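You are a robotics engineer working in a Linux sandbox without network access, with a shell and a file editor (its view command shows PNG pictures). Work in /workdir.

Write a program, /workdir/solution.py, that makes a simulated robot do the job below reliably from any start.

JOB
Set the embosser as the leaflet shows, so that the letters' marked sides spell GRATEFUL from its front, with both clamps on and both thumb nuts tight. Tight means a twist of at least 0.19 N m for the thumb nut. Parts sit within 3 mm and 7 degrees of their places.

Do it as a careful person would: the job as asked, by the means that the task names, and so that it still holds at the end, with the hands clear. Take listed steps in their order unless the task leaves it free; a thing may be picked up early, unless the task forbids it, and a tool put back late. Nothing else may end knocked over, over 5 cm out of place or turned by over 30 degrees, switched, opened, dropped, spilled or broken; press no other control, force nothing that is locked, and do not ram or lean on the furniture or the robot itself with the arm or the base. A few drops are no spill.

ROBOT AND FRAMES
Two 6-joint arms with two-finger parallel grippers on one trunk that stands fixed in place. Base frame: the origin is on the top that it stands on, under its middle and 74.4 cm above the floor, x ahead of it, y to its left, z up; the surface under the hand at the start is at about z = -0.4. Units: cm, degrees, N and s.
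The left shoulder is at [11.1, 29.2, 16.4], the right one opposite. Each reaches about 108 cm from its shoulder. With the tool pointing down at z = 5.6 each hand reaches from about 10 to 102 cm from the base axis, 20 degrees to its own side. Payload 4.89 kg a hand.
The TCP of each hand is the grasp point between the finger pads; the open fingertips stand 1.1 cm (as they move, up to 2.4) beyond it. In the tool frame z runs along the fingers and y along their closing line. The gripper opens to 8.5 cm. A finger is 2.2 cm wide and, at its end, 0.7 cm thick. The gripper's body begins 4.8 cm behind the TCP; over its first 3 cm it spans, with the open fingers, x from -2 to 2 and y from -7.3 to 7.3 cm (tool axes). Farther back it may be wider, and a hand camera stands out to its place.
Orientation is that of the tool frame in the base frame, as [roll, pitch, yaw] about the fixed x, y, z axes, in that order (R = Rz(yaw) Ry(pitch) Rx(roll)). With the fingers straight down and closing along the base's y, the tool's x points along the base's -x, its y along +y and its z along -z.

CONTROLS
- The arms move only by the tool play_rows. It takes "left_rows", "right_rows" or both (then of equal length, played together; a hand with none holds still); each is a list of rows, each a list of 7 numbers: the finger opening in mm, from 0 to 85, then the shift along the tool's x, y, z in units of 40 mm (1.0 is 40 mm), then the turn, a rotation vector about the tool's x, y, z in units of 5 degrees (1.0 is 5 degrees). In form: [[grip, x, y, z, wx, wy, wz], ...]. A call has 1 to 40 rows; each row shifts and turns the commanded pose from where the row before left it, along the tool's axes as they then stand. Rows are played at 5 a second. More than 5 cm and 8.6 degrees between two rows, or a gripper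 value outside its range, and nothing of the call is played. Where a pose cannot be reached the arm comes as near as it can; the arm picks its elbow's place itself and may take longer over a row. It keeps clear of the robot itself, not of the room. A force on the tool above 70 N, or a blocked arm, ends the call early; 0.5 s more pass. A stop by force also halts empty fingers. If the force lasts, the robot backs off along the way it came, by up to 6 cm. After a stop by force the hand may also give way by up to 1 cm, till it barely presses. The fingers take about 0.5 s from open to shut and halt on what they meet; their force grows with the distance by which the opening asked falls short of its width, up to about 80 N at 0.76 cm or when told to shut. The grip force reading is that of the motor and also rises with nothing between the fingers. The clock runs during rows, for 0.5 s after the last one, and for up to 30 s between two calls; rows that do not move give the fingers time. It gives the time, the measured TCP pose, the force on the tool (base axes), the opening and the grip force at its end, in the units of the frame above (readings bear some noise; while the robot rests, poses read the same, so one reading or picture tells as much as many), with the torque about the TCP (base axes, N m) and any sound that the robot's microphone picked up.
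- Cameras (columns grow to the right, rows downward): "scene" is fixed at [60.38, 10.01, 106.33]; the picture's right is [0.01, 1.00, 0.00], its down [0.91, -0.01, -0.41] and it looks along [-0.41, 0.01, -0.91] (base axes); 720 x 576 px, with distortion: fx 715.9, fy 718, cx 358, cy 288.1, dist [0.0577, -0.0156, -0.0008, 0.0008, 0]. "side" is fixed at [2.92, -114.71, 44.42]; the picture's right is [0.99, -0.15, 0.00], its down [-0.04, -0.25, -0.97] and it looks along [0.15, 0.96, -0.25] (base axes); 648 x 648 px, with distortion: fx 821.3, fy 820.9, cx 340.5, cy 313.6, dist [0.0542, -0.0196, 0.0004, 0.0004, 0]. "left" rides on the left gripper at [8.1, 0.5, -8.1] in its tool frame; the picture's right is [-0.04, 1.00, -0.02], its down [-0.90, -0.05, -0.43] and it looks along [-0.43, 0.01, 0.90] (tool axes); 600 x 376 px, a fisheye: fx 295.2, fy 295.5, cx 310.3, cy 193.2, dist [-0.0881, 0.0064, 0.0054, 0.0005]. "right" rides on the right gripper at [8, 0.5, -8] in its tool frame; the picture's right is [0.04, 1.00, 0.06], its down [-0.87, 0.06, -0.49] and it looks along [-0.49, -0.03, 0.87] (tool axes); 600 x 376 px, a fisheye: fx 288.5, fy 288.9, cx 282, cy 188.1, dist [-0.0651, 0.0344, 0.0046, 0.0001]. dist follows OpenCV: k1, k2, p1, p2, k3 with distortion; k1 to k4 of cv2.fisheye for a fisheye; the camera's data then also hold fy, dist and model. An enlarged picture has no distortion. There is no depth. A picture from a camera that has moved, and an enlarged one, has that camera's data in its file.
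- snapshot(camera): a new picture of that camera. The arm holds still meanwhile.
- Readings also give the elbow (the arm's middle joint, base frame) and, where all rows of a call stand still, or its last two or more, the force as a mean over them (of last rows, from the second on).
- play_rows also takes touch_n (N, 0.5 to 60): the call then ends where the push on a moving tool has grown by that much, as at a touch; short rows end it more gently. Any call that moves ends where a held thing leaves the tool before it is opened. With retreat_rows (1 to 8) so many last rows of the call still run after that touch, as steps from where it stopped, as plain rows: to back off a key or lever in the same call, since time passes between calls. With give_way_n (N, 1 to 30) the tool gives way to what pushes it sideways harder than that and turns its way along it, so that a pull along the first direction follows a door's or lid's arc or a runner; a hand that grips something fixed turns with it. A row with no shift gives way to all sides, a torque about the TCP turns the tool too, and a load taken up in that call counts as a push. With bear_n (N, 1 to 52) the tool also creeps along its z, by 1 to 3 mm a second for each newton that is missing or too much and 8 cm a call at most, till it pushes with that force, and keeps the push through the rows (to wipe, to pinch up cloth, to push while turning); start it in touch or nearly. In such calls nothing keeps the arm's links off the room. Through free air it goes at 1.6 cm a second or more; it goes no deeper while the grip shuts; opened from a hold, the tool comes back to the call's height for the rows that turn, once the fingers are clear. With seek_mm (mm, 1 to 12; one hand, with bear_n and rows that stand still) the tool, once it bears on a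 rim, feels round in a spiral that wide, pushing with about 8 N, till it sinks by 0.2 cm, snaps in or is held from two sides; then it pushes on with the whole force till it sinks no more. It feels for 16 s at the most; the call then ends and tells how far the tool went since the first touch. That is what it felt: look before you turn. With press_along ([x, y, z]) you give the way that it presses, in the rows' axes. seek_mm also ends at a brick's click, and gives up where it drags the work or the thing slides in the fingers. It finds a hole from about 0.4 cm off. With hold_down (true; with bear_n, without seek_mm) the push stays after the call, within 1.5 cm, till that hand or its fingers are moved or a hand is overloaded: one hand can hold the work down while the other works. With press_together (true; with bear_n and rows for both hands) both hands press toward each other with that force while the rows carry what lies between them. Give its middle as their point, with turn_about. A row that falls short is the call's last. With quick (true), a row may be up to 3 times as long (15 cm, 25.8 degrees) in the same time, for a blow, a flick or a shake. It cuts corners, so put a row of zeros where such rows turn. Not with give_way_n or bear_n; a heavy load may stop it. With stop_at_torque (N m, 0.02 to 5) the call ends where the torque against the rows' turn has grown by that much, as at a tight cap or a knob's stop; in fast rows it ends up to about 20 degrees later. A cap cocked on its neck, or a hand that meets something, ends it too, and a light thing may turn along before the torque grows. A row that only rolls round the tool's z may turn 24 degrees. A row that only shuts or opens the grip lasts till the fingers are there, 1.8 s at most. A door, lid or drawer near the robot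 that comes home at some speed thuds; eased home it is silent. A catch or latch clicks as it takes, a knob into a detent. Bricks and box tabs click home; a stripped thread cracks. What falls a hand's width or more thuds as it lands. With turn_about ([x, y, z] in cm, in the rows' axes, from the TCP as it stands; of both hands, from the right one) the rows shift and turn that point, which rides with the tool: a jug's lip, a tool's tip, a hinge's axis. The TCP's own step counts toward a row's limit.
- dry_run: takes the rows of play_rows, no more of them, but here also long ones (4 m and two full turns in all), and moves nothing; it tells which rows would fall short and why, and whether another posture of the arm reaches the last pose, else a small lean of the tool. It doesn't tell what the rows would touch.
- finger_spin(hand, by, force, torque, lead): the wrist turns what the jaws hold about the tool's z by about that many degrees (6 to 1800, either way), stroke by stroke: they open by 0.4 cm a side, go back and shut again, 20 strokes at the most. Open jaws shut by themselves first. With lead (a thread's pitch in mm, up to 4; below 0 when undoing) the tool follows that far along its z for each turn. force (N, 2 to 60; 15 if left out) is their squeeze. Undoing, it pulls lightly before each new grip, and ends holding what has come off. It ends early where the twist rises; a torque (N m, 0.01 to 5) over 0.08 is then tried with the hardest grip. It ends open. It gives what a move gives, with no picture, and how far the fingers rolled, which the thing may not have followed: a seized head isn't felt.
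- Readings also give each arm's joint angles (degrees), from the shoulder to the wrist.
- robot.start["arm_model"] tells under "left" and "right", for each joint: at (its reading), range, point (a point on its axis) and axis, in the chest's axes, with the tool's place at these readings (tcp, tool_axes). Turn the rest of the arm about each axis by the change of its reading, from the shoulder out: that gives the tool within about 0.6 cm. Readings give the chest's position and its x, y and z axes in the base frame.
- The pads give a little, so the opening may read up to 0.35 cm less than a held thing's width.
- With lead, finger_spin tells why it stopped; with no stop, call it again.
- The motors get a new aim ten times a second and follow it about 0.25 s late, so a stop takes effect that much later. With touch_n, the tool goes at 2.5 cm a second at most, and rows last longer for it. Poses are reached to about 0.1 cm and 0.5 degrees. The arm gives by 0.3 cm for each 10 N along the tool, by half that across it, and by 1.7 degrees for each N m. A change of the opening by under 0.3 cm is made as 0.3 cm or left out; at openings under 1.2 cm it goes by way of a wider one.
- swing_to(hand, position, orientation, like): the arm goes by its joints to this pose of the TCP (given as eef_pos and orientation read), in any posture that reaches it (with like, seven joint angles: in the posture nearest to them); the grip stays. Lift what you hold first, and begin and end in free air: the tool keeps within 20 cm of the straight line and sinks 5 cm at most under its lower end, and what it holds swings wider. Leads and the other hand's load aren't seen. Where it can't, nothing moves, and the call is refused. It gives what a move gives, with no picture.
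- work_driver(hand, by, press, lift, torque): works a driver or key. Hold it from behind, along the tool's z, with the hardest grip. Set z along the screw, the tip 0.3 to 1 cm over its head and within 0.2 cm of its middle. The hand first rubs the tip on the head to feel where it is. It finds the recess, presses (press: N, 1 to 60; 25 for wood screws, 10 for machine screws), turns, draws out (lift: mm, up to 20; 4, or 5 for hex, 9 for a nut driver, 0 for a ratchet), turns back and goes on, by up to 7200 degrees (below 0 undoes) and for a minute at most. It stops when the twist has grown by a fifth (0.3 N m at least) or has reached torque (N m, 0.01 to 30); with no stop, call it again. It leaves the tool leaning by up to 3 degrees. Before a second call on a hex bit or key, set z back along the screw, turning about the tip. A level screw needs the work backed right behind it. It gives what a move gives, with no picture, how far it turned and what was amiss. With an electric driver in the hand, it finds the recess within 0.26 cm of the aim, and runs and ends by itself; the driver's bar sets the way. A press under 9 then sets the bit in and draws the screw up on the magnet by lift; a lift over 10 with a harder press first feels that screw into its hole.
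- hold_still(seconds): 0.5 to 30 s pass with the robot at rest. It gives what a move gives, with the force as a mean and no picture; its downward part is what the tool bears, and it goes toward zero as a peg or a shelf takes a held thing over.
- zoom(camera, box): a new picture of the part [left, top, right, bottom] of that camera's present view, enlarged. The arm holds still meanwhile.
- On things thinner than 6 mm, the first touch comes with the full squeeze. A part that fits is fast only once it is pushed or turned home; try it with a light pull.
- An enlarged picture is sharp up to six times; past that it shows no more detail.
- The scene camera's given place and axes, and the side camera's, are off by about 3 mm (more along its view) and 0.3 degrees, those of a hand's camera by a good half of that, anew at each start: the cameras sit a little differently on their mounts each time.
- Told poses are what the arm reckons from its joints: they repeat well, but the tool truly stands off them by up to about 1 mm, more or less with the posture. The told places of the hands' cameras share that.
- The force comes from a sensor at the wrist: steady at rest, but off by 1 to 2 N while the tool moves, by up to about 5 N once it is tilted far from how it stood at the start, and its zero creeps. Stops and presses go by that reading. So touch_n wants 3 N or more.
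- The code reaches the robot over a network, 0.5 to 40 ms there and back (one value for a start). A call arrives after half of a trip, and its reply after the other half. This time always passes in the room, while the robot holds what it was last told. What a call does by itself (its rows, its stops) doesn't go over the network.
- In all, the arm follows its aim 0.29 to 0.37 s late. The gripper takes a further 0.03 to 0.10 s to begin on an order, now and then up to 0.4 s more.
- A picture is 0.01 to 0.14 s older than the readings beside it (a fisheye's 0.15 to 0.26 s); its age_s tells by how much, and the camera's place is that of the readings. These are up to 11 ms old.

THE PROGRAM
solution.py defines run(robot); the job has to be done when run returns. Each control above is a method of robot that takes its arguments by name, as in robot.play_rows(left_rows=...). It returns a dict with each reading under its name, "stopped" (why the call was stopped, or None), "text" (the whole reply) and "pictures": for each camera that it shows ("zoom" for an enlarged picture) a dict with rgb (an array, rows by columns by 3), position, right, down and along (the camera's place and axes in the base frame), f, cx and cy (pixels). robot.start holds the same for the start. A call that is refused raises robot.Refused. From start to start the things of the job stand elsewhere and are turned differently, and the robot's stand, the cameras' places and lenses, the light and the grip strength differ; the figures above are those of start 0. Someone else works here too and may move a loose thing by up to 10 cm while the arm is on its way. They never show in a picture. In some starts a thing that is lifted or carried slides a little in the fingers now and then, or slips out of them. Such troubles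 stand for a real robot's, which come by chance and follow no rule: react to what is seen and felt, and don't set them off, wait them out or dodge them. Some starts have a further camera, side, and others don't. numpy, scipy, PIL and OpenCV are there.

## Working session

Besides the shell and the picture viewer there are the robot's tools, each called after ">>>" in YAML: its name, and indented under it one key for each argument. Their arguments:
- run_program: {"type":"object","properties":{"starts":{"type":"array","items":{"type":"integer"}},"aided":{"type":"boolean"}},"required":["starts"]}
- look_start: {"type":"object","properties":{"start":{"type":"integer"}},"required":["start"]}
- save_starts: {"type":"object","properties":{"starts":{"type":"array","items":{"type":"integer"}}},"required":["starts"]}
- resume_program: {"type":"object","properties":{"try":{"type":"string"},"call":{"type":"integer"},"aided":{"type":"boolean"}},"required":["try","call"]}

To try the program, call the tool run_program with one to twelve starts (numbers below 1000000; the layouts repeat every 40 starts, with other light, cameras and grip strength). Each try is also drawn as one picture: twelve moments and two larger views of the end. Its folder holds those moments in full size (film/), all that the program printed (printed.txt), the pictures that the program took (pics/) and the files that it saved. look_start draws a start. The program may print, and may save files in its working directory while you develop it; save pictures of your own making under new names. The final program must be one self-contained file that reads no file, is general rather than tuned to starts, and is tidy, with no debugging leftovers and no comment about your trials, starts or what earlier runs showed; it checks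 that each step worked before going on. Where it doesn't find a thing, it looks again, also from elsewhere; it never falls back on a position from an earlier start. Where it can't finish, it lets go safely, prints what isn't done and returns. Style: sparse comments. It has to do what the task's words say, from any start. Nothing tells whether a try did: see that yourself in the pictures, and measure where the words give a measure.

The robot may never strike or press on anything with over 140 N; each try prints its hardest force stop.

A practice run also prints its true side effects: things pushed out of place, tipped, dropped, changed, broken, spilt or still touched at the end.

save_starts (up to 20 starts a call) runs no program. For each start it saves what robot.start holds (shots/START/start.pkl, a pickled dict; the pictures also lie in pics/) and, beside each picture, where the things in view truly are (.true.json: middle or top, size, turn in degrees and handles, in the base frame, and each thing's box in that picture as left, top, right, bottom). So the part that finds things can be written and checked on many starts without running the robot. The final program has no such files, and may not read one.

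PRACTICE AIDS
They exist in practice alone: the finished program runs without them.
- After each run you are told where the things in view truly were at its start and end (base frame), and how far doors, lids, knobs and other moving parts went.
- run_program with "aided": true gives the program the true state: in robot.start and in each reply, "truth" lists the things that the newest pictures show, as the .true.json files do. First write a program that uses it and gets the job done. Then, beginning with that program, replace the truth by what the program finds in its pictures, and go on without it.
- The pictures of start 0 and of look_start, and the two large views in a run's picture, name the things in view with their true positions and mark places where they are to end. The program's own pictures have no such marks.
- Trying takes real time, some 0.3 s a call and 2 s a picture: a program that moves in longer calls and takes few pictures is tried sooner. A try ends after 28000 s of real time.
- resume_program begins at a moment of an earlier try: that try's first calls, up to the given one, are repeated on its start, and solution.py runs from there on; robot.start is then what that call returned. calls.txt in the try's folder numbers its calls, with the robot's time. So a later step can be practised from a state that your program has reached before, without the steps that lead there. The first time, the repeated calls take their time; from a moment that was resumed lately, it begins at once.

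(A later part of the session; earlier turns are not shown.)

```bash
cd /workdir && cat src/50_arm.py src/60_grasp.py
```

```text
# ---------------------------------------------------------------- arms

class Arm:
    """One arm with its gripper and hand camera."""

    FOLD_LIMIT = 15.9   # least distance from shoulder to wrist
    SPIN_LIMIT = 168.0
    HIGH = 38.0         # above everything on the bench

    def __init__(self, robot, side):
        self.robot, self.side = robot, side
        self.mirror = 1.0 if side == "left" else -1.0
        start = robot.start
        model = start["arm_model"][side]
        joints = np.array(model["point"]) + start["chest position"]
        axes = np.array(model["axis"])
        self.base = joints[0]
        self.upper = np.linalg.norm(np.cross(joints[3] - joints[1], axes[1]))
        self.fore = np.linalg.norm(np.cross(joints[4] - joints[3], axes[1]))
        self.offset = (joints[5] - joints[0]) @ axes[1]
        self.knuckle = abs((joints[6] - joints[5]) @ axes[5])
        self.length = abs((np.array(model["tcp"]) - model["point"][5]) @ axes[6])
        self.read(start)
        self.aim = self.pose
        self.opening = min(self.width, 8.5)
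        self.lens = View(start["pictures"][side])
        self.mount = invert(self.pose) @ self.lens.told
        self.fix = np.eye(4)
        self.rail = None

    def read(self, reply):
        def value(name):
            return reply[f"{self.side}_{name}"]
        axes = Rotation.from_euler("xyz", value("orientation"), degrees=True).as_matrix()
        self.pose = frame(axes, value("eef_pos"))
        self.force = np.array(value("ft_force"))
        self.torque = np.array(value("ft_torque"))
        self.width = value("gripper_width")
        self.reply = reply
        return reply

    @property
    def holding(self):
        return self.width > self.opening + 0.15

    # kinematics

    def posture(self, position, axis):
        """The arm's plane (along, across), its second wrist axis and the wrist's place from the shoulder."""
        hub = position - self.length * axis - self.base
        radius = max(np.hypot(hub[0], hub[1]), abs(self.offset) + 0.01)
        along = toward(heading(hub) - np.degrees(np.arcsin(self.offset / radius)))
        across = np.cross(UP, along)
        knuckle = unit(np.cross(axis, across))
        return along, across, knuckle, hub - self.knuckle * knuckle - self.offset * across

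    def spin_of(self, pose):
        knuckle = self.posture(pose[:3, 3], pose[:3, 2])[2]
        return self.mirror * heading(-knuckle @ pose[:3, :2])

    def pose_from(self, position, axis, spin):
        knuckle = self.posture(position, axis)[2]
        axes = np.stack([-knuckle, np.cross(knuckle, axis), axis], 1)
        return frame(axes, position) @ turn(z=-self.mirror * spin)

    def fold_room(self, position, axis):
        along, _, _, wrist = self.posture(position, axis)
        return min(np.linalg.norm(wrist) - self.FOLD_LIMIT, wrist @ along - 3.0)

    def reach_room(self, pose):
        """How far the pose lies inside the arm's range; negative if outside."""
        wrist = self.posture(pose[:3, 3], pose[:3, 2])[3]
        return min(self.fold_room(pose[:3, 3], pose[:3, 2]),
                   self.upper + self.fore - 1.0 - np.linalg.norm(wrist),
                   (self.SPIN_LIMIT - abs(self.spin_of(pose))) / 3)

    # paths

    def path(self, start, goal, step=4.0):
        """Poses along a straight line, bent round the arm's base and within the wrist's range."""
        spins = self.spin_of(start), self.spin_of(goal)

        def pose_at(t):
            position = (1 - t) * start[:3, 3] + t * goal[:3, 3]
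            axis = unit((1 - t) * start[:3, 2] + t * goal[:3, 2])
            while self.fold_room(position, axis) < -0.2:
                position = position + 0.2 * toward(heading(position - self.length * axis - self.base))
            return self.pose_from(position, axis, (1 - t) * spins[0] + t * spins[1])

        count = int(max(np.linalg.norm(goal[:3, 3] - start[:3, 3]) / step, abs(spins[1] - spins[0]) / 7)) + 1
        return [pose_at(i / count) for i in range(1, count)] + [goal]

    def route(self, goals, step=4.0):
        poses = [self.aim]
        for goal in goals:
            if pose_gap(poses[-1], goal) > 0.001:
                poses += self.path(poses[-1], goal, step)
        return poses[1:]

    def rows(self, poses, longest=4.8, widest=8.2):
        rows, here = [], self.aim
        for pose in poses:
            change = invert(here) @ pose
            swing = turn_of(change)
            count = int(max(np.linalg.norm(change[:3, 3]) / longest, np.linalg.norm(swing) / widest)) + 1
            for i in range(count):
                step = turn(*(-swing * i / count))[:3, :3] @ change[:3, 3] / count
                rows.append([10.0 * self.opening, *(step / 4).tolist(), *(swing / count / 5).tolist()])
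            here = pose
        return rows

    def still(self, count):
        return [[10.0 * self.opening, 0, 0, 0, 0, 0, 0]] * count

    def way_to(self, goal, height):
        """Waypoints up to the height, across and down; to and from behind the base they go round, high up."""
        ends = [pose[:3, 3] - self.base for pose in (self.aim, goal)]
        bearings = [60 * self.mirror + wrap(heading(end) - 60 * self.mirror) for end in ends]
        far = max(np.abs(bearings)) > 115
        height = self.HIGH if far else height
        first, last = (shift(z=max(height - pose[2, 3], 0)) @ pose for pose in (self.aim, goal))
        way = [first]
        if far:
            polar = np.array([[bearing, np.clip(np.hypot(*end[:2]), 30, 50), pose[2, 3], self.spin_of(pose)]
                              for bearing, end, pose in zip(bearings, ends, (first, last))])
            for t in np.linspace(0, 1, int(abs(bearings[1] - bearings[0]) / 15) + 2)[1:-1]:
                bearing, radius, z, spin = (1 - t) * polar[0] + t * polar[1]
                axis = unit((1 - t) * first[:3, 2] + t * last[:3, 2])
                way.append(self.pose_from(self.base * [1, 1, 0] + radius * toward(bearing) + z * UP, axis, spin))
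        return way + [last, goal]

    def reaches(self, goal):
        """Whether the robot itself finds the pose in reach and clear of its own body."""
        if self.reach_room(goal) < 0.3:
            return False
        poses = self.route(self.way_to(goal, goal[2, 3] + 6))
        poses = poses[::-(len(poses) // 30 + 1)][::-1]
        rows = self.rows(poses, 100, 100)
        try:
            answer = self.robot.dry_run(**{f"{self.side}_rows": rows})["text"]
        except self.robot.Refused:
            return False
        if "fall short" in answer: note('dry', len(rows), answer)  #DEV
        return "fall short" not in answer

    # moves

    def play(self, poses, pause=3, **options):
        """Runs through the poses; tells why the arm stopped early, if it did."""
        line = [self.aim, *poses]
        rows = self.rows(poses) + self.still(pause)
        for i in range(0, len(rows), 40):
            stopped = self.read(self.robot.play_rows(**{f"{self.side}_rows": rows[i:i + 40]}, **options))["stopped"]
            if stopped:
                self.aim = nearest_on(line, self.pose)
                if 'asked' not in stopped: note('STOP', stopped, pose_error(self.aim, self.pose), self.pose[:3, 3], [l for l in self.reply['text'].split('\n') if not l.startswith(('left_', 'right_', 'chest', 'stopped')) and 'allow' not in l])  #DEV
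                return stopped
        self.aim = line[-1]
        if pose_gap(self.aim, self.pose) > 0.8 + 0.01 * level_gap(line[0][:3, 3], line[-1][:3, 3]):
            note('GAP', pose_error(self.aim, self.pose), [l for l in self.reply['text'].split('\n') if not l.startswith(('left_', 'right_', 'chest'))])  #DEV
            self.aim = self.pose
            return "it fell short"
        return None

    def move(self, *goals, step=4.5):
        stopped = self.play(self.route(goals, step))
        if stopped:
            raise Trouble(f"the {self.side} arm did not get there: {stopped}")
        # Rows are relative, so the reckoned aim is drawn toward the readings to keep it from drifting.
        error = pose_error(self.aim, self.pose)
        if np.linalg.norm(error) > 0.2: note('resync', error)  #DEV
        weight = 1.0 if np.linalg.norm(error[:3]) > 0.08 else 0.5
        self.aim = self.aim @ shift(*weight * error[:3]) @ turn(*0.8 * error[3:])

    def go(self, goal, height):
        self.move(*self.way_to(goal, height))

    def feel(self, goal, force, step=0.4):
        """Moves toward the goal until the tool touches something; tells whether it did."""
        return self.play(self.route([goal], step), 2, touch_n=force) is not None

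    def grip(self, opening):
        self.opening = float(np.clip(opening, 0.0, 8.5))
        self.play([], 3)

    def park(self):
        rest = self.pose_from(self.base * [1, 1, 0] + 48 * toward(125 * self.mirror) + self.HIGH * UP, -UP, 0.0)
        if pose_gap(rest, self.aim) > 1:
            self.go(rest, self.HIGH)

    # camera

    def viewpoint(self, target, distance, yaw=None, lean=0.0):
        """A reachable pose, as near as may be to the yaw and lean, from which the camera sees the target."""
        yaw = heading(self.base - target) if yaw is None else yaw
        ahead = self.mount[:3, 3] + distance * turn(y=-18)[:3, 2]
        changes = sorted(itertools.product(range(-90, 91, 30), range(-10, 41, 10)),
                         key=lambda change: abs(change[0]) + abs(change[1] - lean))
        poses = (pointing_down(target, yaw + swing, tip) @ shift(*-ahead) for swing, tip in changes)
        handy = (pose for pose in poses if self.reach_room(pose) > 0.5)
        return next((pose for pose in itertools.islice(handy, 8) if self.reaches(pose)), None)

    def snapshot(self):
        return View(self.robot.snapshot(camera=self.side)["pictures"][self.side], self.fix)

    def zoom(self, point, radius):
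        camera = self.pose @ self.mount @ self.fix
        return zoom_on(self.robot, self.side, self.lens, camera, point, radius, self.fix)


def zoom_on(robot, name, lens, camera, point, radius, fix=None):
    """An enlarged picture of a ball round the point."""
    middle = lens.project(point, camera)
    half = np.clip(lens.focal * np.arctan(radius / np.linalg.norm(camera[:3, 3] - point)), 40, min(lens.size) / 2)
    middle = np.clip(middle, half, lens.size - half)
    box = [int(round(v)) for v in (*(middle - half), *(middle + half))]
    return View(robot.zoom(camera=name, box=box)["pictures"]["zoom"], fix)


# ---------------------------------------------------------------- grasps

def tip_reach(opening):
    """How far the fingertips stand beyond the TCP."""
    return np.interp(opening, [0, 1.9, 3, 4, 6, 8.5], [2.36, 2.42, 2.35, 2.25, 1.87, 1.1])


def hand_boxes(opening):
    """Pads, their backings, knuckles, body and camera, in the tool's frame."""
    half, tip = opening / 2, tip_reach(opening)
    finger = np.array([((-1.1, half, tip - 3.75), (1.1, half + 0.7, tip)),
                       ((-0.75, half + 0.6, tip - 4.5), (0.75, half + 1.35, tip - 0.6)),
                       ((-1.4, half + 0.2, -3.8), (1.4, half + 3.2, tip - 3.8))])
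    body = [((-2, -7, -8), (2, 7, -3.8)), ((-4, -4.5, -18), (4, 4.5, -8.6)), ((6.3, -1.3, -11.6), (9.7, 1.8, -8.6))]
    return np.array([np.sort(box * [1, side, 1], 0) for box in finger for side in (1, -1)] + body)


def hand_screen(arm):
    return Shape(1.0, hand_boxes(arm.width)[:4] + [[-0.08, -0.03, -0.08], [0.08, 0.03, 0.08]]), arm.pose


def clearance(tool, opening, points):
    """The least distance between the hand and the points."""
    local = apply(invert(tool), points)[:, None]
    boxes = hand_boxes(opening)
    return np.maximum(boxes[:, 0] - local, local - boxes[:, 1]).max(2).min(initial=9.0)


def handles(kind, scale):
    """Where a part can be gripped: frames with y along the closing line, and the half sizes of a box there."""
    if kind == "nut":
        found = [([0, 0, NUT_HEIGHT / 2], yaw, [0.7, NUT_RADIUS, 0.5]) for yaw in range(0, 180, 15)]
    elif kind == "clamp":
        found = [([(BLOCK_START + BLOCK_END) / 2, 0, 1.1], 0, [0.72, HALF_DEPTH, 1.1]),
                 ([1.4, 0, 0.5], 0, [1.1, HALF_DEPTH, 0.5]), ([1.4, 0, 0.5], 90, [HALF_DEPTH, 2.6, 0.5])]
    else:
        half, middle = WIDTHS[kind] / 2, LETTER_HEIGHT / 2
        found = [([0, 0, middle], 0, [half, HALF_DEPTH, middle]), ([0, 0, middle], 90, [HALF_DEPTH, half, middle])]
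    return [(shift(*scale * np.array(at)) @ turn(z=yaw), scale * np.array(half)) for at, yaw, half in found]


@dataclass
class Grasp:
    hold: np.ndarray    # the tool's pose in the part's frame
    width: float
    opening: float
    cost: float


def grasps(part, scale, obstacles, leans):
    """Ways to take the part from above with the fingers clear of the obstacles, the firmest first."""
    ground = part.points[:, 2].min()
    found = []
    for place, half in handles(part.kind, scale):
        handle = part.pose @ place
        if abs(handle[2, 1]) > 0.6:
            continue
        face = apply(handle, level_grid([0, 0, 0], half[0] - 0.06, half[2] - 0.06, 0.1)[..., [0, 2, 1]].reshape(-1, 3))
        width = 2 * half[1]
        tip = tip_reach(width)
        for sign, lean in itertools.product((1, -1), leans):
            across = sign * handle[:3, 1]
            level = unit(np.cross(UP, across))
            axes = np.stack([level, across, np.cross(level, across)], 1) @ turn(y=lean)[:3, :3]
            for offset, height in itertools.product(np.arange(-1.5, 1.51, 0.15), (0.3, 0.7, 1.15, 1.5, 1.8)):
                rise = ground + height + 1.1 * abs(axes[2, 0]) + (half[1] + 1) * abs(axes[2, 1]) - handle[2, 3]
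                tool = frame(axes, handle[:3, 3] + offset * level + rise * UP - tip * axes[:, 2])
                local = apply(invert(tool), face)
                area = 0.01 * np.sum((np.abs(local[:, 0]) < 1.1) & (local[:, 2] < tip))
                if area < 0.45:
                    continue
                for spare in (0.9, 0.6, 0.4):
                    room = clearance(tool, width + spare, obstacles)
                    if room > 0.1:
                        cost = (abs(lean) / (15 if lean > 0 else 5) + 0.2 * abs(offset) - np.log(area)
                                + 0.3 / spare + 0.08 / min(room, 1.0))
                        found.append(Grasp(invert(part.pose) @ tool, width, width + spare, cost))
                        break
    return sorted(found, key=lambda grasp: grasp.cost)


def distinct(options):
    """The first grasp of each orientation."""
    firsts = {}
    for grasp in options:
        firsts.setdefault(tuple(np.round(grasp.hold[:3, :3], 2).ravel()), grasp)
    return list(firsts.values())


def lowest(tool, opening):
    """The heights of the lowest finger corner and of the lowest corner of the rest of the hand."""
    heights = [apply(tool, corners(box))[:, 2].min() for box in hand_boxes(opening)]
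    return min(heights[:4]), min(heights[4:])
```

```bash
cd /workdir && cat src/70_bench.py src/80_job.py
```

```text
# ---------------------------------------------------------------- what is where

@dataclass(eq=False)
class Slot:
    name: str
    kind: str
    x: float
    z: float = 0.0
    yaw: float = 0.0
    seen: np.ndarray = None     # the fitted part's pose in the rail's frame
    tight: bool = False


def list_slots():
    """The places to fill, in the leaflet's order."""
    row = STUD_X - BLOCK_END
    widths = np.array([WIDTHS[letter] for letter in WORD])
    gap = (2 * row - widths.sum()) / (len(WORD) + 1)
    middles = np.cumsum(widths + gap) - widths / 2 - row
    return [Slot("left clamp", "clamp", -STUD_X),
            *(Slot(f"letter {letter}", letter, x) for letter, x in zip(WORD, middles)),
            Slot("right clamp", "clamp", STUD_X, yaw=180),
            Slot("left thumb nut", "nut", -STUD_X, TONGUE_HEIGHT),
            Slot("right thumb nut", "nut", STUD_X, TONGUE_HEIGHT)]


class Bench:
    """Keeps track of the rail and the parts by looking."""

    FIELD = 12.0    # half the side of the square that one wide picture covers

    def __init__(self, robot):
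        self.robot = robot
        self.arms = [Arm(robot, side) for side in ("left", "right")]
        self.slots = list_slots()
        self.loose = []
        self.last_seen = {}
        self.active = self.finder = self.overview = self.rail = self.scale = None

    @property
    def table(self):
        return self.rail[2, 3] - RAIL_HEIGHT * self.scale

    def seat(self, arm, slot):
        rail = self.rail if arm.rail is None else arm.rail
        return rail @ shift(slot.x * self.scale, 0, slot.z * self.scale) @ turn(z=slot.yaw)

    def fitted(self, arm):
        rail = self.rail if arm.rail is None else arm.rail
        return [self.finder.part(slot.kind, rail @ slot.seen) for slot in self.slots if slot.seen is not None]

    def obstacles(self, arm, near, but=None):
        """Points on the rail and on the parts round a place."""
        rail = self.rail if arm.rail is None else arm.rail
        top = level_grid([0, 0, 0], 12.8 * self.scale, 3.5 * self.scale, 0.5).reshape(-1, 3)
        others = [part.points for part in self.loose + self.fitted(arm)
                  if but is None or np.linalg.norm(part.middle - but.middle) > 0.8]
        points = np.concatenate([apply(rail, rail_shape(self.scale).points), apply(rail, top), *others])
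        return points[np.linalg.norm(points - near, axis=1) < 6.5]

    def over_rail(self, point):
        return bool(np.all(np.abs(apply(invert(self.rail), point)[:2]) < self.scale * np.array([12.9, 3.6])))

    # the rail

    def find_rail(self):
        for arm in self.arms:
            arm.park()
        self.overview = View(self.robot.snapshot(camera="scene")["pictures"]["scene"])
        for view in itertools.chain([self.overview], self.sweep()):
            for middle, direction in stripe_places(view, [42, 0, RAIL_HEIGHT - 0.4], 45, 110)[:4]:
                score, self.rail, self.scale = match_rail(view, middle, direction)
                note('rail', score, self.rail[:3, 3], heading(self.rail[:3, 0]), self.scale)  #DEV
                if score > 0.14:
                    return
        raise Trouble("the embosser was not found")

    def sweep(self):
        """Pictures from each hand, high over its side of the bench."""
        for arm in self.arms:
            for bearing in (-55, -15, 25, 65):
                place = arm.base * [1, 1, 0] + 40 * toward(bearing * arm.mirror) + arm.HIGH * UP
                arm.go(arm.pose_from(place, -UP, 0.0), arm.HIGH)
                yield arm.snapshot()
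            arm.park()

    def use(self, arm):
        """Clears the bench for the arm. On its first use it measures the rail, and with that its own camera."""
        for other in self.arms:
            if other is not arm:
                other.park()
        self.active = arm
        if arm.rail is not None:
            return
        arm.opening = 8.5
        views = []
        for end, facing, lean in ((-1, 0, 0), (1, 0, 0), (1, 0, 30), (1, 180, 0), (-1, 180, 0), (-1, 180, 30)):
            target = apply(self.rail, [end * STUD_X * self.scale, 0, 0])
            pose = arm.viewpoint(target, 18, heading(self.rail[:3, 0]) + facing, lean)
            if pose is not None:
                arm.go(pose, self.table + 13)
                views.append(arm.zoom(target, 6.0))
        (arm.rail, scale, arm.fix), share = measure_rail(views, self.rail, self.scale, 1e-4 if self.finder else 0.03)
        note('CAL', arm.side, len(views), share, arm.rail[:3, 3], heading(arm.rail[:3, 0]), scale, arm.fix[:3, 3], turn_of(arm.fix))  #DEV
        if self.finder is None:
            self.rail, self.scale, self.finder = arm.rail, scale, Finder(scale)
        keep('cal', side=arm.side, rail=arm.rail, fix=arm.fix, scale=self.scale)  #DEV

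    # the parts

    def survey(self):
        self.find_rail()
        self.trays = tray_places(self.overview, self.rail[:3, 3])
        views = [zoom_on(self.robot, "scene", self.overview, self.overview.pose, place, self.FIELD + 1)
                 for place in self.trays[:3]]
        self.use(max(self.arms, key=lambda arm: arm.reach_room(arm.pose_from(self.rail[:3, 3] + 25 * UP, -UP, 0))))
        for view, place in zip(views, self.trays):
            self.take_stock(view, place)

    def take_stock(self, view, place):
        """Replaces what is known of the parts round the place by what the view shows."""
        floor = np.array([*place[:2], self.table + TRAY_FLOOR])
        found = self.finder.standing(view, floor, self.FIELD)
        keep('stock', view=view, floor=floor)  #DEV
        for part in found:
            raised = slid_along_sight(view, part, self.rail[2, 3])
            if self.over_rail(raised.middle):
                part.pose = raised.pose
        fitted = self.fitted(self.active)
        found = [part for part in found if not any(overlap(part, other) for other in fitted)]

        def outdated(part):
            covered = np.abs(part.middle - floor).max() < self.FIELD - 2 and view.inside(view.project(part.middle), 60)
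            return covered or any(overlap(part, new) or part.kind == new.kind in WIDTHS for new in found)

        self.loose = [part for part in self.loose if not outdated(part)] + found
        note('stock', place[:2], ' '.join(f'{p.kind}:{r:.1f}' for r, p in self.finder.rated if p in found), '|', ' '.join(f'{p.kind}:{r:.1f}' for r, p in self.finder.rated if r > .8 and not any(overlap(p, q) for q in found + fitted)))  #DEV

    def look(self, arm, place, yaw=None):
        """A wide picture of the place from the hand, or None if the arm cannot get one."""
        self.use(arm)
        target = np.array([*place[:2], self.table + 2])
        pose = arm.viewpoint(target, 44, yaw)
        if pose is None:
            return None
        arm.go(pose, pose[2, 3])
        view = arm.zoom(target, self.FIELD + 1)
        self.take_stock(view, target)
        return view

    def search_places(self, kind):
        hint = self.last_seen.get(kind)
        near = [] if hint is None else [hint] + [hint + 15 * toward(angle) for angle in range(0, 360, 60)]
        grid = apply(self.rail, level_grid([0, -3, 0], 57, 19, 19).reshape(-1, 3))
        return near + self.trays + sorted(grid, key=lambda place: level_gap(place, (near + self.trays)[0]))

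    def find(self, kind):
        """A loose part of the kind, searched for if none is known."""
        for place in [None] + self.search_places(kind):
            if place is not None:
                arms = sorted(self.arms, key=lambda arm: abs(level_gap(arm.base, place) - 50) - 15 * (arm is self.active))
                self.look(arms[0], place)
            known = [part for part in self.loose if part.kind == kind]
            if known:
                return max(known, key=lambda part: part.score + part.upright)
        return None


def slid_along_sight(view, part, level):
    """The part moved along the line of sight so that it stands at the level."""
    sight = apply(part.pose, [*part.shape.middle[:2], part.shape.high[2]]) - view.eye
    return replace(part, pose=shift(*sight * (level - part.points[:, 2].min()) / sight[2]) @ part.pose)


# ---------------------------------------------------------------- the job

class Job:
    SQUEEZE = 0.55      # how far short of a part's width the fingers are sent
    TWIST = 0.32        # N m, well over what counts as tight
    LEANS = (0, 12, 24, 36, -12)
    ROLLING_LEANS = (0, 15, 30, 45, 60, -15, -30)

    def __init__(self, robot):
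        self.bench = Bench(robot)
        self.origin = None      # where the tool took up the part that it holds

    # planning

    def direct_plans(self, arm, part, slot):
        """Grasps with which the arm can take the part straight to its slot, each with that goal."""
        bench = self.bench
        goal = bench.seat(arm, slot)
        there = bench.obstacles(arm, apply(goal, part.shape.middle), part)
        leans = self.LEANS if part.upright else self.ROLLING_LEANS
        options = grasps(part, bench.scale, bench.obstacles(arm, part.middle, part), leans)

        def goals(grasp):
            turns = [side - heading(grasp.hold[:3, 1]) for side in (90, -90)] if slot.kind == "nut" else [0]
            return [goal @ turn(z=yaw) for yaw in turns]

        for grasp in distinct(grasp for grasp in options if self.suits(slot, goals(grasp)[0], grasp, there, 0.17)):
            for end in goals(grasp):
                if min(arm.reach_room(pose @ grasp.hold) for pose in (part.pose, end)) > 0.6:
                    yield grasp, end

    @staticmethod
    def suits(slot, goal, grasp, obstacles, margin):
        """Whether the part can go into its slot in this grasp, with the fingers closing across the channel."""
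        tool = goal @ grasp.hold
        return (abs(grasp.hold[1, 1]) > (0.0 if slot.kind == "nut" else 0.9) and tool[2, 2] < -0.7
                and min(clearance(tool, grasp.width + spare, obstacles) for spare in (-0.1, 0.7)) > margin)

    def plan(self, slot):
        """Looks at a part for the slot and gives the arm, the part, the grasp and where the part is to go."""
        bench = self.bench
        part = bench.find(slot.kind)
        if part is None:
            raise Lost(f"no part for the {slot.name} was found")
        for planner in (self.direct_plans,):
            costs = {arm: next((grasp.cost for grasp, _ in planner(arm, part, slot)), None) for arm in bench.arms}
            arms = [arm for arm in bench.arms if costs[arm] is not None]
            for arm in sorted(arms, key=lambda arm: costs[arm] + 0.5 * (arm is not bench.active)):
                bench.last_seen[part.kind] = part.middle
                if bench.look(arm, part.middle) is None:
                    continue
                seen = [other for other in bench.loose if other.kind == part.kind and level_gap(other.middle, part.middle) < 2.5]
                if not seen:
                    raise Trouble(f"the part for the {slot.name} is no longer where it was")
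                part = seen[0]
                for grasp, goal in itertools.islice(planner(arm, part, slot), 12):
                    if arm.reaches(part.pose @ grasp.hold) and arm.reaches(goal @ grasp.hold):
                        return arm, part, grasp, goal
        raise Trouble(f"there is no way to take the part for the {slot.name}")

    # picking up

    def pick(self, arm, part, grasp):
        bench, finder = self.bench, self.bench.finder
        arm.opening = grasp.opening
        arm.go(shift(z=4) @ part.pose @ grasp.hold, bench.table + 25)
        view, screens = arm.zoom(part.middle, part.shape.radius + 1.0), [hand_screen(arm)]
        keep('close', view=view, part=part, tool=arm.pose, width=arm.width)  #DEV
        close = finder.refine([view], part, [0.3, 0.3, 0.3, 0, 0, 4], (0.35, 0.3, 0.2, 0.15, 0.1, 0.07, 0.05, 0.04), screens)
        levels = [arm.rail[2, 3]] if bench.over_rail(close.middle) else [bench.table, bench.table + TRAY_FLOOR]
        level = min(levels, key=lambda z: abs(z - close.pose[2, 3]))
        note('  close', part.kind, pose_error(part.pose, close.pose), 'z', close.pose[2, 3] - bench.table, close.score, finder.rating(view, close))  #DEV
        close = finder.refine([view], slid_along_sight(view, close, level), [0.1, 0.1, 0.01, 0, 0, 2], (0.07, 0.05), screens)
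        if finder.rating(view, close) < 1 or pose_gap(close.pose, part.pose) > 1.2:
            raise Trouble("the part is not where it was seen")
        tool = close.pose @ grasp.hold
        arm.move(shift(z=2.8) @ tool)
        if arm.feel(tool, 5):
            raise Trouble("the fingers met something beside the part")
        arm.grip(grasp.width - self.SQUEEZE)
        note('  grip', close.pose[:3, 3], heading(close.pose[:3, 0]), arm.width, grasp.width, arm.force, arm.reply[arm.side + '_finger_force'])  #DEV
        bench.loose.remove(part)
        self.origin = tool
        if not -0.35 < arm.width - grasp.width < 0.25:
            raise Trouble("the fingers did not close on the part")
        grasp.hold = invert(close.pose) @ arm.pose
        self.measure_hold(arm, close, grasp)  #DEV
        return close

    def measure_hold(self, arm, part, grasp):
        """Looks how the part sits in the fingers now."""
        finder = self.bench.finder
        if not arm.holding:
            raise Trouble("the part slipped out of the fingers")
        held = replace(part, pose=arm.pose @ invert(grasp.hold))
        view, screens = arm.zoom(held.middle, held.shape.radius + 1.0), [hand_screen(arm)]
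        keep('held', view=view, part=held, tool=arm.pose, width=arm.width)  #DEV
        seen = finder.refine([view], held, [0.15, 0.15, 0.15, 1, 3, 1], (0.25, 0.2, 0.15, 0.1, 0.07, 0.05, 0.04), screens)
        note('  held', pose_error(held.pose, seen.pose) * [1, 1, 1, 5, 5, 5], seen.score, finder.rating(view, seen), arm.width)  #DEV
        if finder.rating(view, seen) < 1:
            raise Trouble("the part has shifted too far in the fingers")
        grasp.hold = invert(seen.pose) @ arm.pose

    # fitting

    def insert(self, arm, part, grasp, slot, goal):
        scale = self.bench.scale
        aside = 0.3 if part.kind in WIDTHS else 0.0
        depth = 1.45 * scale - slot.z * scale if part.kind == "nut" else 0.0

        def tool_at(x, y, z):
            return shift(*arm.rail[:3, :3] @ [x, y, z]) @ goal @ grasp.hold

        def offset():
            return ((arm.pose @ invert(grasp.hold))[:3, 3] - goal[:3, 3]) @ arm.rail[:3, :3]

        clear = (FACE_HEIGHT - slot.z) * scale + 0.7
        arm.go(tool_at(aside, 0, clear + 0.6), tool_at(0, 0, clear + 1.0)[2, 3])
        for x, y in ((0, 0), (0.1, 0), (0, 0.12), (0, -0.12), (-0.12, 0), (0.25, 0)):
            self.measure_hold(arm, part, grasp)
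            arm.move(tool_at(aside + x, y, clear))
            touched = arm.feel(tool_at(aside + x, y, depth - 0.5), 4, 0.25)
            note('  down', touched, offset(), arm.force)  #DEV
            if offset()[2] < depth + 0.35:
                break
            arm.move(tool_at(aside + x, y, clear + 0.6))
        else:
            raise Trouble(f"the {slot.name} did not go down into its place")
        if aside:
            self.measure_hold(arm, part, grasp)
            arm.feel(shift(*-offset()[0] * arm.rail[:3, 0]) @ arm.aim, 6, 1.0)
            note('  side', offset(), arm.force)  #DEV
        self.release(arm)

    def release(self, arm):
        arm.grip(arm.width + 0.6)
        self.origin = None
        arm.move(shift(z=4) @ arm.aim, step=1.5)

    def confirm(self, arm, slot):
        """Looks whether the part sits in the slot."""
        bench, finder = self.bench, self.bench.finder
        seat = bench.seat(arm, slot)
        part = finder.part(slot.kind, shift(z=0.4 * (slot.kind == "nut" and not slot.tight)) @ seat)
        slot.seen = None
        screens = [hand_screen(arm), (rail_shape(bench.scale), arm.rail)]
        screens += [(other.shape, other.pose) for other in bench.fitted(arm)]
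        view = arm.zoom(part.middle, part.shape.radius + 1.0)
        keep('seat', view=view, part=part, tool=arm.pose, width=arm.width)  #DEV
        spread = [0.02, 0.02, 0.3, 0, 0, 0] if slot.kind == "nut" else [0.2, 0.1, 0.01, 0, 0, 2]
        part = finder.refine([view], part, spread, screens=screens)
        error = pose_error(seat, part.pose)
        note('SEAT', slot.name, error * [1, 1, 1, 5, 5, 5], part.score, finder.rating(view, part), arm.reply['time'])  #DEV
        bench.last_seen[slot.kind] = part.middle
        if finder.rating(view, part) < 1 or np.hypot(*error[:2]) > 0.17:
            raise Trouble(f"the {slot.name} does not sit in its place")
        slot.seen = invert(arm.rail) @ part.pose

    def fill(self, slot):
        arm, part, grasp, goal = self.plan(slot)
        note('PLAN', slot.name, arm.side, grasp.hold[:3, 3], 'lean', 180 - tilt_of(grasp.hold), 'open', grasp.opening - grasp.width, 'cost', grasp.cost)  #DEV
        part = self.pick(arm, part, grasp)
        self.insert(arm, part, grasp, slot, goal)
        self.confirm(arm, slot)

    # tightening

    def strokes(self, arm, slot):
        """Arcs of tool poses, clockwise from above, over which the fingers can turn the nut; the best first."""
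        bench = self.bench
        nut = bench.finder.part("nut", bench.seat(arm, slot))
        obstacles = bench.obstacles(arm, nut.middle, nut)
        options = [grasp for grasp in grasps(nut, bench.scale, obstacles, self.LEANS) if abs(grasp.hold[1, 1]) > 0.99]
        arcs = []
        for grasp in distinct(options):
            poses = [nut.pose @ turn(z=angle) @ grasp.hold for angle in range(40, -41, -8)]
            free = [arm.reach_room(pose) > 0.5 and clearance(pose, grasp.width + 0.6, obstacles) > 0.12 for pose in poses]
            for usable, run in itertools.groupby(zip(free, poses), lambda entry: entry[0]):
                arc = [pose for _, pose in run]
                if usable and len(arc) > 4:
                    arcs.append((grasp.cost - 2 * np.log(len(arc)), arc))
        return sorted(arcs, key=lambda entry: entry[0])

    def tighten(self, slot):
        bench = self.bench
        options = [(cost + 0.5 * (arm is not bench.active), arm, arc)
                   for arm in bench.arms for cost, arc in self.strokes(arm, slot)[:1]]
        for _, arm, _ in sorted(options, key=lambda option: option[0]):
            bench.use(arm)
            for _, arc in self.strokes(arm, slot):
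                if arm.reaches(arc[0]) and arm.reaches(arc[-1]):
                    self.run_down(arm, arc)
                    slot.tight = True
                    arm.move(shift(z=4) @ arm.aim, step=1.5)
                    self.confirm(arm, slot)
                    return
        raise Trouble(f"no hand can turn the {slot.name}")

    def run_down(self, arm, arc):
        """Spins the nut down with a light grip, then twists it with a firm one until it is tight."""
        width = 2 * NUT_RADIUS * self.bench.scale
        arm.opening = width + 0.6
        arm.go(shift(z=3) @ arc[0], arc[0][2, 3] + 4)
        if arm.feel(arc[0], 5):
            raise Trouble("the fingers met something beside the nut")
        seated = False
        for stroke in range(450 // len(arc)):
            arm.play([pose for pose in arc[::-1] if pose_gap(pose, arc[0]) < pose_gap(arm.aim, arc[0]) - 0.1], 0)
            zero = arm.torque[2]
            arm.grip(width - (0.75 if seated else 0.35))
            if not arm.holding:
                raise Trouble("the nut is not between the fingers")
            twist = 0.0
            if seated:
                for a, b in zip(arc, arc[1:]):
                    for part in (0.25, 0.5, 0.75, 1.0):
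                        if twist < self.TWIST:
                            leg = part * pose_error(a, b)
                            arm.play([a @ shift(*leg[:3]) @ turn(*5 * leg[3:])], 1)
                            twist = arm.torque[2] - zero
                            note('   twist', twist, arm.force, arm.width)  #DEV
            else:
                seated = arm.play(arc[1:], 0, stop_at_torque=0.1) is not None or arm.torque[2] - zero > 0.1
                if seated or stroke < 2: note('  stroke', stroke, seated, arm.torque[2] - zero, arm.force, arm.width, arm.reply['time'])  #DEV
            arm.grip(width + 0.6)
            if twist >= self.TWIST:
                return
        raise Trouble("the nut did not get tight")

    # the whole

    def back_off(self):
        """After a step that failed: sets down what is held and lifts the hand."""
        arm = self.bench.active
        if arm is None:
            return
        if arm.holding and self.origin is not None:
            arm.go(shift(z=3) @ self.origin, self.bench.table + 11)
            arm.feel(shift(z=-0.5) @ self.origin, 4, 0.25)
        if arm.pose[2, 3] < self.bench.table + 9:
            self.release(arm)
        self.origin = None

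    def attempt(self, step, slot, done):
        for _ in range(8):
            if done():
                return
            try:
                step(slot)
            except Trouble as trouble:
                print(f"{slot.name}: {trouble}")
                keep('trouble', view=self.bench.active.snapshot())  #DEV
                if self.origin is not None and not self.bench.active.holding:
                    self.bench.last_seen[slot.kind] = self.bench.active.pose[:3, 3]
                self.back_off()
        if not done():
            raise Lost(f"the {slot.name} failed too often")

    def work(self):
        bench = self.bench
        bench.survey()
        for slot in bench.slots:
            self.attempt(self.fill, slot, lambda: slot.seen is not None)
            if slot.kind == "nut":
                self.attempt(self.tighten, slot, lambda: slot.tight)


def run(robot):
    job = Job(robot)
    try:
        job.work()
    except (Trouble, Lost) as trouble:
        print(f"Stopped: {trouble}")
    for arm in job.bench.arms:
        arm.move(shift(z=max(arm.HIGH - arm.aim[2, 3], 0)) @ arm.aim)
    missing = [slot.name for slot in job.bench.slots if slot.seen is None or slot.kind == "nut" and not slot.tight]
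    print(f"Not done: {', '.join(missing)}" if missing else "The embosser is set.")
    finish(missing)  #DEV
```

```bash
cd /workdir && cat dev/lib.py dev/hooks.py; ls runs; grep -v '^$' runs/015_start7/printed.txt | cut -c1-220 | head -120
```

```text
import glob,json,pickle,sys,os
for _f in sorted(glob.glob('/workdir/src/*.py')): exec(compile(open(_f).read(),_f,'exec'))
def pic(f):
    c=json.load(open(f[:-4]+'.json')); c['rgb']=cv2.imread(f)[:,:,::-1].copy()
    for k in('position','right','down','along'): c[k]=np.array(c[k])
    return c
def draw(view,shape,pose,spacing=0.15,scale=1.0,im=None,col=(0,0,255),screens=()):
    im=view.rgb[:,:,::-1].copy() if im is None else im
    for p in visible_edges(view,shape,pose,spacing,screens,scale)[1]: cv2.circle(im,(int(round(p[0]*16)),int(round(p[1]*16))),12,col,-1,cv2.LINE_AA,4)
    return im
def mont(ims,cols,out='/workdir/view/a.png',sc=1.0,labels=None):
    ims=[cv2.resize(i,None,fx=sc,fy=sc,interpolation=cv2.INTER_AREA) for i in ims]
    h=max(i.shape[0] for i in ims); w=max(i.shape[1] for i in ims); rows=(len(ims)+cols-1)//cols
    M=np.zeros((rows*h,cols*w,3),np.uint8)
    for k,i in enumerate(ims):
        r,c=divmod(k,cols); M[r*h:r*h+i.shape[0],c*w:c*w+i.shape[1]]=i if i.ndim==3 else i[...,None]
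        if labels: cv2.putText(M,str(labels[k]),(c*w+3,r*h+13),0,0.42,(0,255,0),1)
    cv2.imwrite(out,M)
def fit_dims(groups,make,dims,pose0,reaches,spacing,fixes=None,free_fix=True,frozen=()):
    """groups: list of view lists (one per camera)."""
    from scipy.optimize import least_squares
    keys=[k for k in dims if k not in frozen]; nd=len(keys)
    x=np.r_[[dims[k] for k in keys],np.zeros(10*len(groups))]; x0=x.copy()
    def unpack(x):
        d=dict(dims); d.update(zip(keys,x[:nd])); out=[]
        for g in range(len(groups)):
            v=x[nd+10*g:nd+10*g+10]; p0=pose0[g] if isinstance(pose0,list) else pose0
            out.append((shift(*v[:3])@p0@turn(z=v[3]),(np.eye(4) if fixes is None else fixes[g])@(shift(*v[4:7])@turn(*v[7:]) if free_fix else np.eye(4))))
        return d,out
    ref=make(dims)
    def pts(shape,eye):
        out=[];tan=[]
        def L(s):
            lines=list(s.lines)
            for x,y,r,z0,z1 in s.cylinders:
                sp=np.degrees(np.arccos(r/max(level_gap(eye,(x,y)),r)))
                for sg in(-1,1):
                    side=np.array([x,y,0])+r*toward(heading(eye-[x,y,0])+sg*sp); lines.append((side+z0*UP,side+z1*UP))
            return lines
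        for (a,b),(c,d) in zip(L(shape),L(ref)):
            n=max(int(np.linalg.norm(d-c)/spacing),1); out.append(a+np.outer((np.arange(n)+.75)/(n+.5),b-a)); tan.append(np.tile(unit(b-a),(n,1)))
        for (x,y,r,z),rr in zip(shape.rings,ref.rings):
            an=np.linspace(0,2*np.pi,max(int(6.28*rr[2]/spacing),20),endpoint=False); sp=np.stack([np.cos(an),np.sin(an),0*an],1)
            out.append([x,y,z]+r*sp); tan.append(np.cross(UP,sp))
        return np.concatenate(out),np.concatenate(tan)
    for reach in reaches:
        d,st=unpack(x); sh=make(d); obs=[]
        for g,views in enumerate(groups):
            pose,fix=st[g]
            for v in views:
                v.pose=v.told@fix; eye=apply(invert(pose),v.eye); P,T=pts(sh,eye)
                px=v.project(apply(pose,P)); run=v.project(apply(pose,P+.01*T))-px
                keep=v.inside(px,5)&~sh.hides(P,eye)&(np.linalg.norm(run,axis=1)>.0025*v.pixels_per_cm(pose[:3,3]))
                n=unit(run[keep])@[[0,1],[-1,0]]; span=max(2,reach*v.pixels_per_cm(apply(pose,P[keep].mean(0))))
                o,c=edge_offsets(v,px[keep],n,span); obs.append((g,v,eye,keep,n/span,px[keep]+o[:,None]*n,c))
        def res(x):
            d,st=unpack(x); sh=make(d)
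            return np.concatenate([((v.project(apply(st[g][0],pts(sh,eye)[0][keep]),v.told@st[g][1])-seen)*n).sum(1) for g,v,eye,keep,n,seen,c in obs])
        c=np.concatenate([o[-1] for o in obs]); r=res(x); J=np.stack([(res(x+e*1e-4)-r)/1e-4 for e in np.eye(len(x))],1); dx=0*x
        for w in(.8,.5,.35,.25,.25):
            W=c/(1+((r+J@dx)/w)**2)**2/w**2; dx=-np.linalg.solve((J.T*W)@J+10*np.eye(len(x)),(J.T*W)@r+10*(x-x0))
        x=x+dx; share=np.mean(c*np.exp(-((r+J@dx)/.6)**4))
    d,st=unpack(x)
    print('share %.2f'%share,{k:round(float(v),3) for k,v in d.items()})
    for p,f in st: print(np.round(p[:3,3],3),round(heading(p[:3,0]),2),'fix',np.round(f[:3,3],3),np.round(turn_of(f),2))
    return d,st
def truth(s):
    th={}
    for f in glob.glob(f'/workdir/shots/{s%40}/pics/*.true.json'):
        for t in json.load(open(f))['things']: th[(t['name'],tuple(t.get('centre',t.get('top',[]))))]=t
    return list(th.values())
def kind_of(t):
    n=t['name']; return n[7].upper() if n.startswith('letter') else 'clamp' if n=='end clamp' else 'nut' if n=='thumb nut' else None
def note(*a): print(*[np.round(x,3) if isinstance(x,(float,np.ndarray,np.floating)) else x for x in a])
def keep(*a,**k): pass
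def kept(run,tag=None):
    run=glob.glob(f'/workdir/runs/{run:03d}_*')[0] if isinstance(run,int) else run
    K=pickle.load(open(run+'/kept.pkl','rb')); idx=run+'/sums.pkl'; idx='/tmp/sums_'+os.path.basename(run)
    if not os.path.exists(idx): pickle.dump({int(cv2.imread(f).sum()):f for f in glob.glob(run+'/pics/*.png')},open(idx,'wb'))
    S=pickle.load(open(idx,'rb')); out=[]
    for t,k in K:
        if tag and t not in tag.split(): continue
        if 'cam' in k:
            if k['sum'] not in S: continue
            k['file']=S[k['sum']]; v=View(dict(k['cam'],rgb=cv2.imread(k['file'])[:,:,::-1])); v.pose=k['campose']; k['view']=v
        k['tag']=t; k['start']=int(run.split('start')[-1]); out.append(k)
    return out


import pickle, time
KEPT = []
def note(*a): print(*[(np.round(x, 2).tolist() if isinstance(x, np.ndarray) else round(float(x), 3)) if isinstance(x, (float, np.ndarray, np.floating)) else x for x in a])
def keep(tag, **k):
    if 'view' in k:
        v = k.pop('view'); k['cam'] = {a: b for a, b in v.data.items() if a != 'rgb'}; k['campose'] = v.pose; k['sum'] = int(v.rgb.sum())
    if 'part' in k:
        p = k.pop('part'); k['kind'] = p.kind; k['pose'] = p.pose
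    KEPT.append((tag, k)); pickle.dump(KEPT, open('kept.pkl', 'wb'))
def finish(missing):
    print(' ' * 2500, 'MISSING', missing, 'troubles', sum(t == 'trouble' for t, _ in KEPT), 'cpu %.0f' % time.process_time())
003_start7
004_start7
005_start7
006_start7
007_start47
008_start7
009_start0
010_start7
011_start7
012_start7
013_start7
014_start7
015_start7
rail 0.335 [34.42, 3.48, 1.23] -89.111 1.04
resync [0.0, -0.0, -0.2, 0.04, 0.02, 0.02]
view share 0.837 [34.42, 3.38, 1.25] -89.36
view share 0.787 [34.46, 3.39, 1.26] -89.291
view share 0.839 [34.49, 3.37, 1.16] -89.379
view share 0.878 [34.0, 3.07, 1.23] -89.323
view share 0.77 [33.94, 3.0, 1.21] -89.29
view share 0.866 [33.9, 3.1, 1.14] -89.368
CAL left 6 0.737 [34.21, 3.23, 1.27] -89.168 1.039 [0.26, -0.13, -0.1] [0.01, -0.05, -0.19]
stock [27.67, 33.73] R:1.2 L:1.3 P:1.3 K:1.3 U:1.3 G:1.3 A:1.2 F:1.3 E:1.2 | 
stock [31.17, -47.77]  | clamp:0.8 clamp:0.8 clamp:0.8 clamp:0.8 clamp:0.8 nut:0.8 nut:0.8 nut:0.8
stock [26.67, -27.02] T:1.3 clamp:1.5 clamp:1.5 nut:1.5 nut:1.4 | 
stock [28.44, -24.64] T:1.3 clamp:1.4 clamp:1.4 nut:1.1 nut:1.1 | 
PLAN left clamp left [3.4, 0.0, 3.57] lean 0.0 open 0.9 cost -0.087
  close clamp [-0.17, -0.1, 0.19, -0.0, 0.0, 0.12] z 0.646 0.697 1.393
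  grip [28.69, -26.31, 0.02] 103.205 1.91 1.871 [-0.3, 0.1, 0.7] 47.6
  held [-0.06, -0.0, 0.08, 0.3, -1.59, -0.13] 0.745 1.489 1.91
  held [-0.02, 0.04, 0.02, 0.56, -0.94, -0.17] 0.805 1.61 1.91
  down True [0.03, -0.02, 0.27] [-0.4, 0.6, 0.8]
SEAT left clamp [0.02, 0.01, 0.0, -0.0, 0.0, 0.03] 0.675 1.35 89.0
resync [-0.04, -0.12, 0.18, -0.02, 0.06, 0.06]
resync [-0.08, 0.25, 0.09, -0.02, 0.0, -0.03]
view share 0.863 [34.2, 2.99, 1.57] -89.416
view share 0.751 [34.33, 2.93, 1.59] -89.377
view share 0.857 [34.3, 3.2, 1.67] -89.309
view share 0.817 [34.28, 3.55, 1.6] -89.407
view share 0.792 [34.18, 3.55, 1.56] -89.432
view share 0.866 [34.21, 3.32, 1.66] -89.359
CAL right 6 0.748 [34.25, 3.26, 1.16] -89.127 1.041 [-0.06, 0.06, 0.48] [-0.02, 0.21, -0.17]
stock [24.64, 30.01] P:1.3 A:1.3 L:1.3 F:1.3 R:1.3 G:1.3 E:1.2 U:1.3 K:1.3 | 
PLAN letter G right [0.3, 0.0, 3.57] lean 0.0 open 0.9 cost -0.23
  close G [0.13, -0.03, 0.29, 0.0, 0.0, 0.21] z 0.737 0.868 1.283
  grip [24.51, 29.84, 0.03] -84.123 1.91 1.871 [-0.7, -1.0, 2.6] 46.7
  held [0.06, 0.03, 0.05, 0.21, -1.31, 0.07] 0.772 1.236 1.91
  held [0.02, 0.04, 0.01, 0.3, -0.04, -0.59] 0.709 1.19 1.91
  down True [0.24, -0.01, 0.22] [-0.7, -0.2, 0.3]
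  held [0.01, -0.04, 0.04, -0.23, 0.14, 0.42] 0.775 1.258 1.91
  side [0.17, -0.07, 0.24] [0.6, -5.9, 0.5]
SEAT letter G [-0.06, 0.01, 0.0, 0.0, -0.0, -0.78] 0.654 1.252 167.7
stock [27.28, 33.14] U:1.3 F:1.3 A:1.3 L:1.3 K:1.3 P:1.3 E:1.2 R:1.3 | L:0.8 L:1.0
PLAN letter R right [0.3, 0.0, 3.57] lean 0.0 open 0.9 cost -0.374
  close R [0.2, 0.03, 0.25, 0.0, -0.0, -0.29] z 0.697 0.822 1.32
  grip [27.28, 33.24, 0.02] 38.448 1.91 1.871 [-0.5, -0.4, 3.2] 46.9
  held [0.02, 0.06, -0.03, 0.31, -1.49, -0.04] 0.726 1.308 1.91
  held [0.02, -0.0, 0.01, 0.19, 0.26, -0.27] 0.674 1.286 1.91
  down True [0.3, 0.0, 0.14] [-0.4, -0.3, 0.7]
  held [0.0, -0.03, 0.03, -0.27, 0.33, -0.07] 0.682 1.285 1.91
  side [0.08, -0.06, 0.18] [-0.5, -2.4, 0.6]
SEAT letter R [-0.04, -0.0, 0.0, -0.0, -0.0, -0.71] 0.624 1.261 204.5
stock [20.12, 33.35] F:1.3 A:1.3 L:1.3 P:1.4 U:1.3 K:1.3 clamp:1.1 | clamp:1.0
dry 17 right hand would fall short: row 15, 16, 17 (row 15: the arm would meet the other arm; short by 1.5 cm and 6.0 degrees; no clear posture reaches the last pose from here; it does with the tool turned by [-6.0, 14.0
PLAN letter A right [0.15, -0.0, 3.57] lean 0.0 open 0.9 cost -0.586
  close A [-0.17, -0.08, 0.29, -0.0, -0.0, -0.29] z 0.744 0.821 1.256
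  grip [20.15, 33.37, 0.02] 155.965 1.91 1.871 [-0.5, 0.0, 0.3] 47.1
  held [-0.08, 0.08, 0.07, 0.05, 0.41, -0.22] 0.703 1.19 1.91
  held [0.05, -0.0, 0.02, -0.08, 0.02, -0.29] 0.649 1.206 1.91
  down True [0.27, -0.02, 0.21] [-0.1, -0.5, 0.5]
  held [-0.04, -0.03, -0.0, -0.36, 0.24, -0.19] 0.551 1.224 1.91
  side [0.03, -0.05, 0.19] [0.0, -0.8, 0.0]
SEAT letter A [0.13, -0.03, -0.0, -0.0, -0.0, 0.68] 0.661 1.16 242.1
resync [-0.11, -0.71, -0.57, -0.02, -0.04, 0.08]
stock [23.67, -27.38] T:1.3 clamp:1.4 nut:1.1 nut:1.1 | clamp:0.9 clamp:0.8
PLAN letter T left [0.6, -0.0, 3.57] lean 0.0 open 0.9 cost 0.074
  close T [-0.06, -0.03, 0.35, -0.0, 0.0, 0.1] z 0.801 0.9 1.306
  grip [23.71, -27.47, 0.02] -52.935 1.91 1.871 [-0.2, 0.2, 0.9] 46.6
  held [0.01, 0.01, -0.05, -0.13, 1.91, 0.12] 0.714 1.222 1.91
  held [-0.03, -0.03, 0.02, -0.42, -0.28, -0.01] 0.665 1.149 1.91
  down True [0.3, 0.03, 0.03] [0.1, 0.2, 0.8]
  held [-0.19, -0.02, 0.17, 0.4, 1.53, 0.01] 0.622 1.123 1.91
  side [0.01, 0.01, 0.18] [-0.7, 0.3, 0.8]
SEAT letter T [0.07, -0.02, -0.0, -0.0, -0.0, -0.14] 0.566 0.822 293.7
letter T: the letter T does not sit in its place
stock [34.19, 3.39] T:1.3 clamp:1.0 clamp:1.2 | clamp:0.9 clamp:0.8 clamp:1.1 nut:0.9 nut:1.0 nut:1.0
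letter T: there is no way to take the part for the letter T
letter T: there is no way to take the part for the letter T
letter T: there is no way to take the part for the letter T
letter T: there is no way to take the part for the letter T
letter T: there is no way to take the part for the letter T
letter T: there is no way to take the part for the letter T
letter T: there is no way to take the part for the letter T
Stopped: the letter T failed too often
Not done: letter T, letter E, letter F, letter U, letter L, right clamp, left thumb nut, right thumb nut
                                                                                                                                                                                                                            
```

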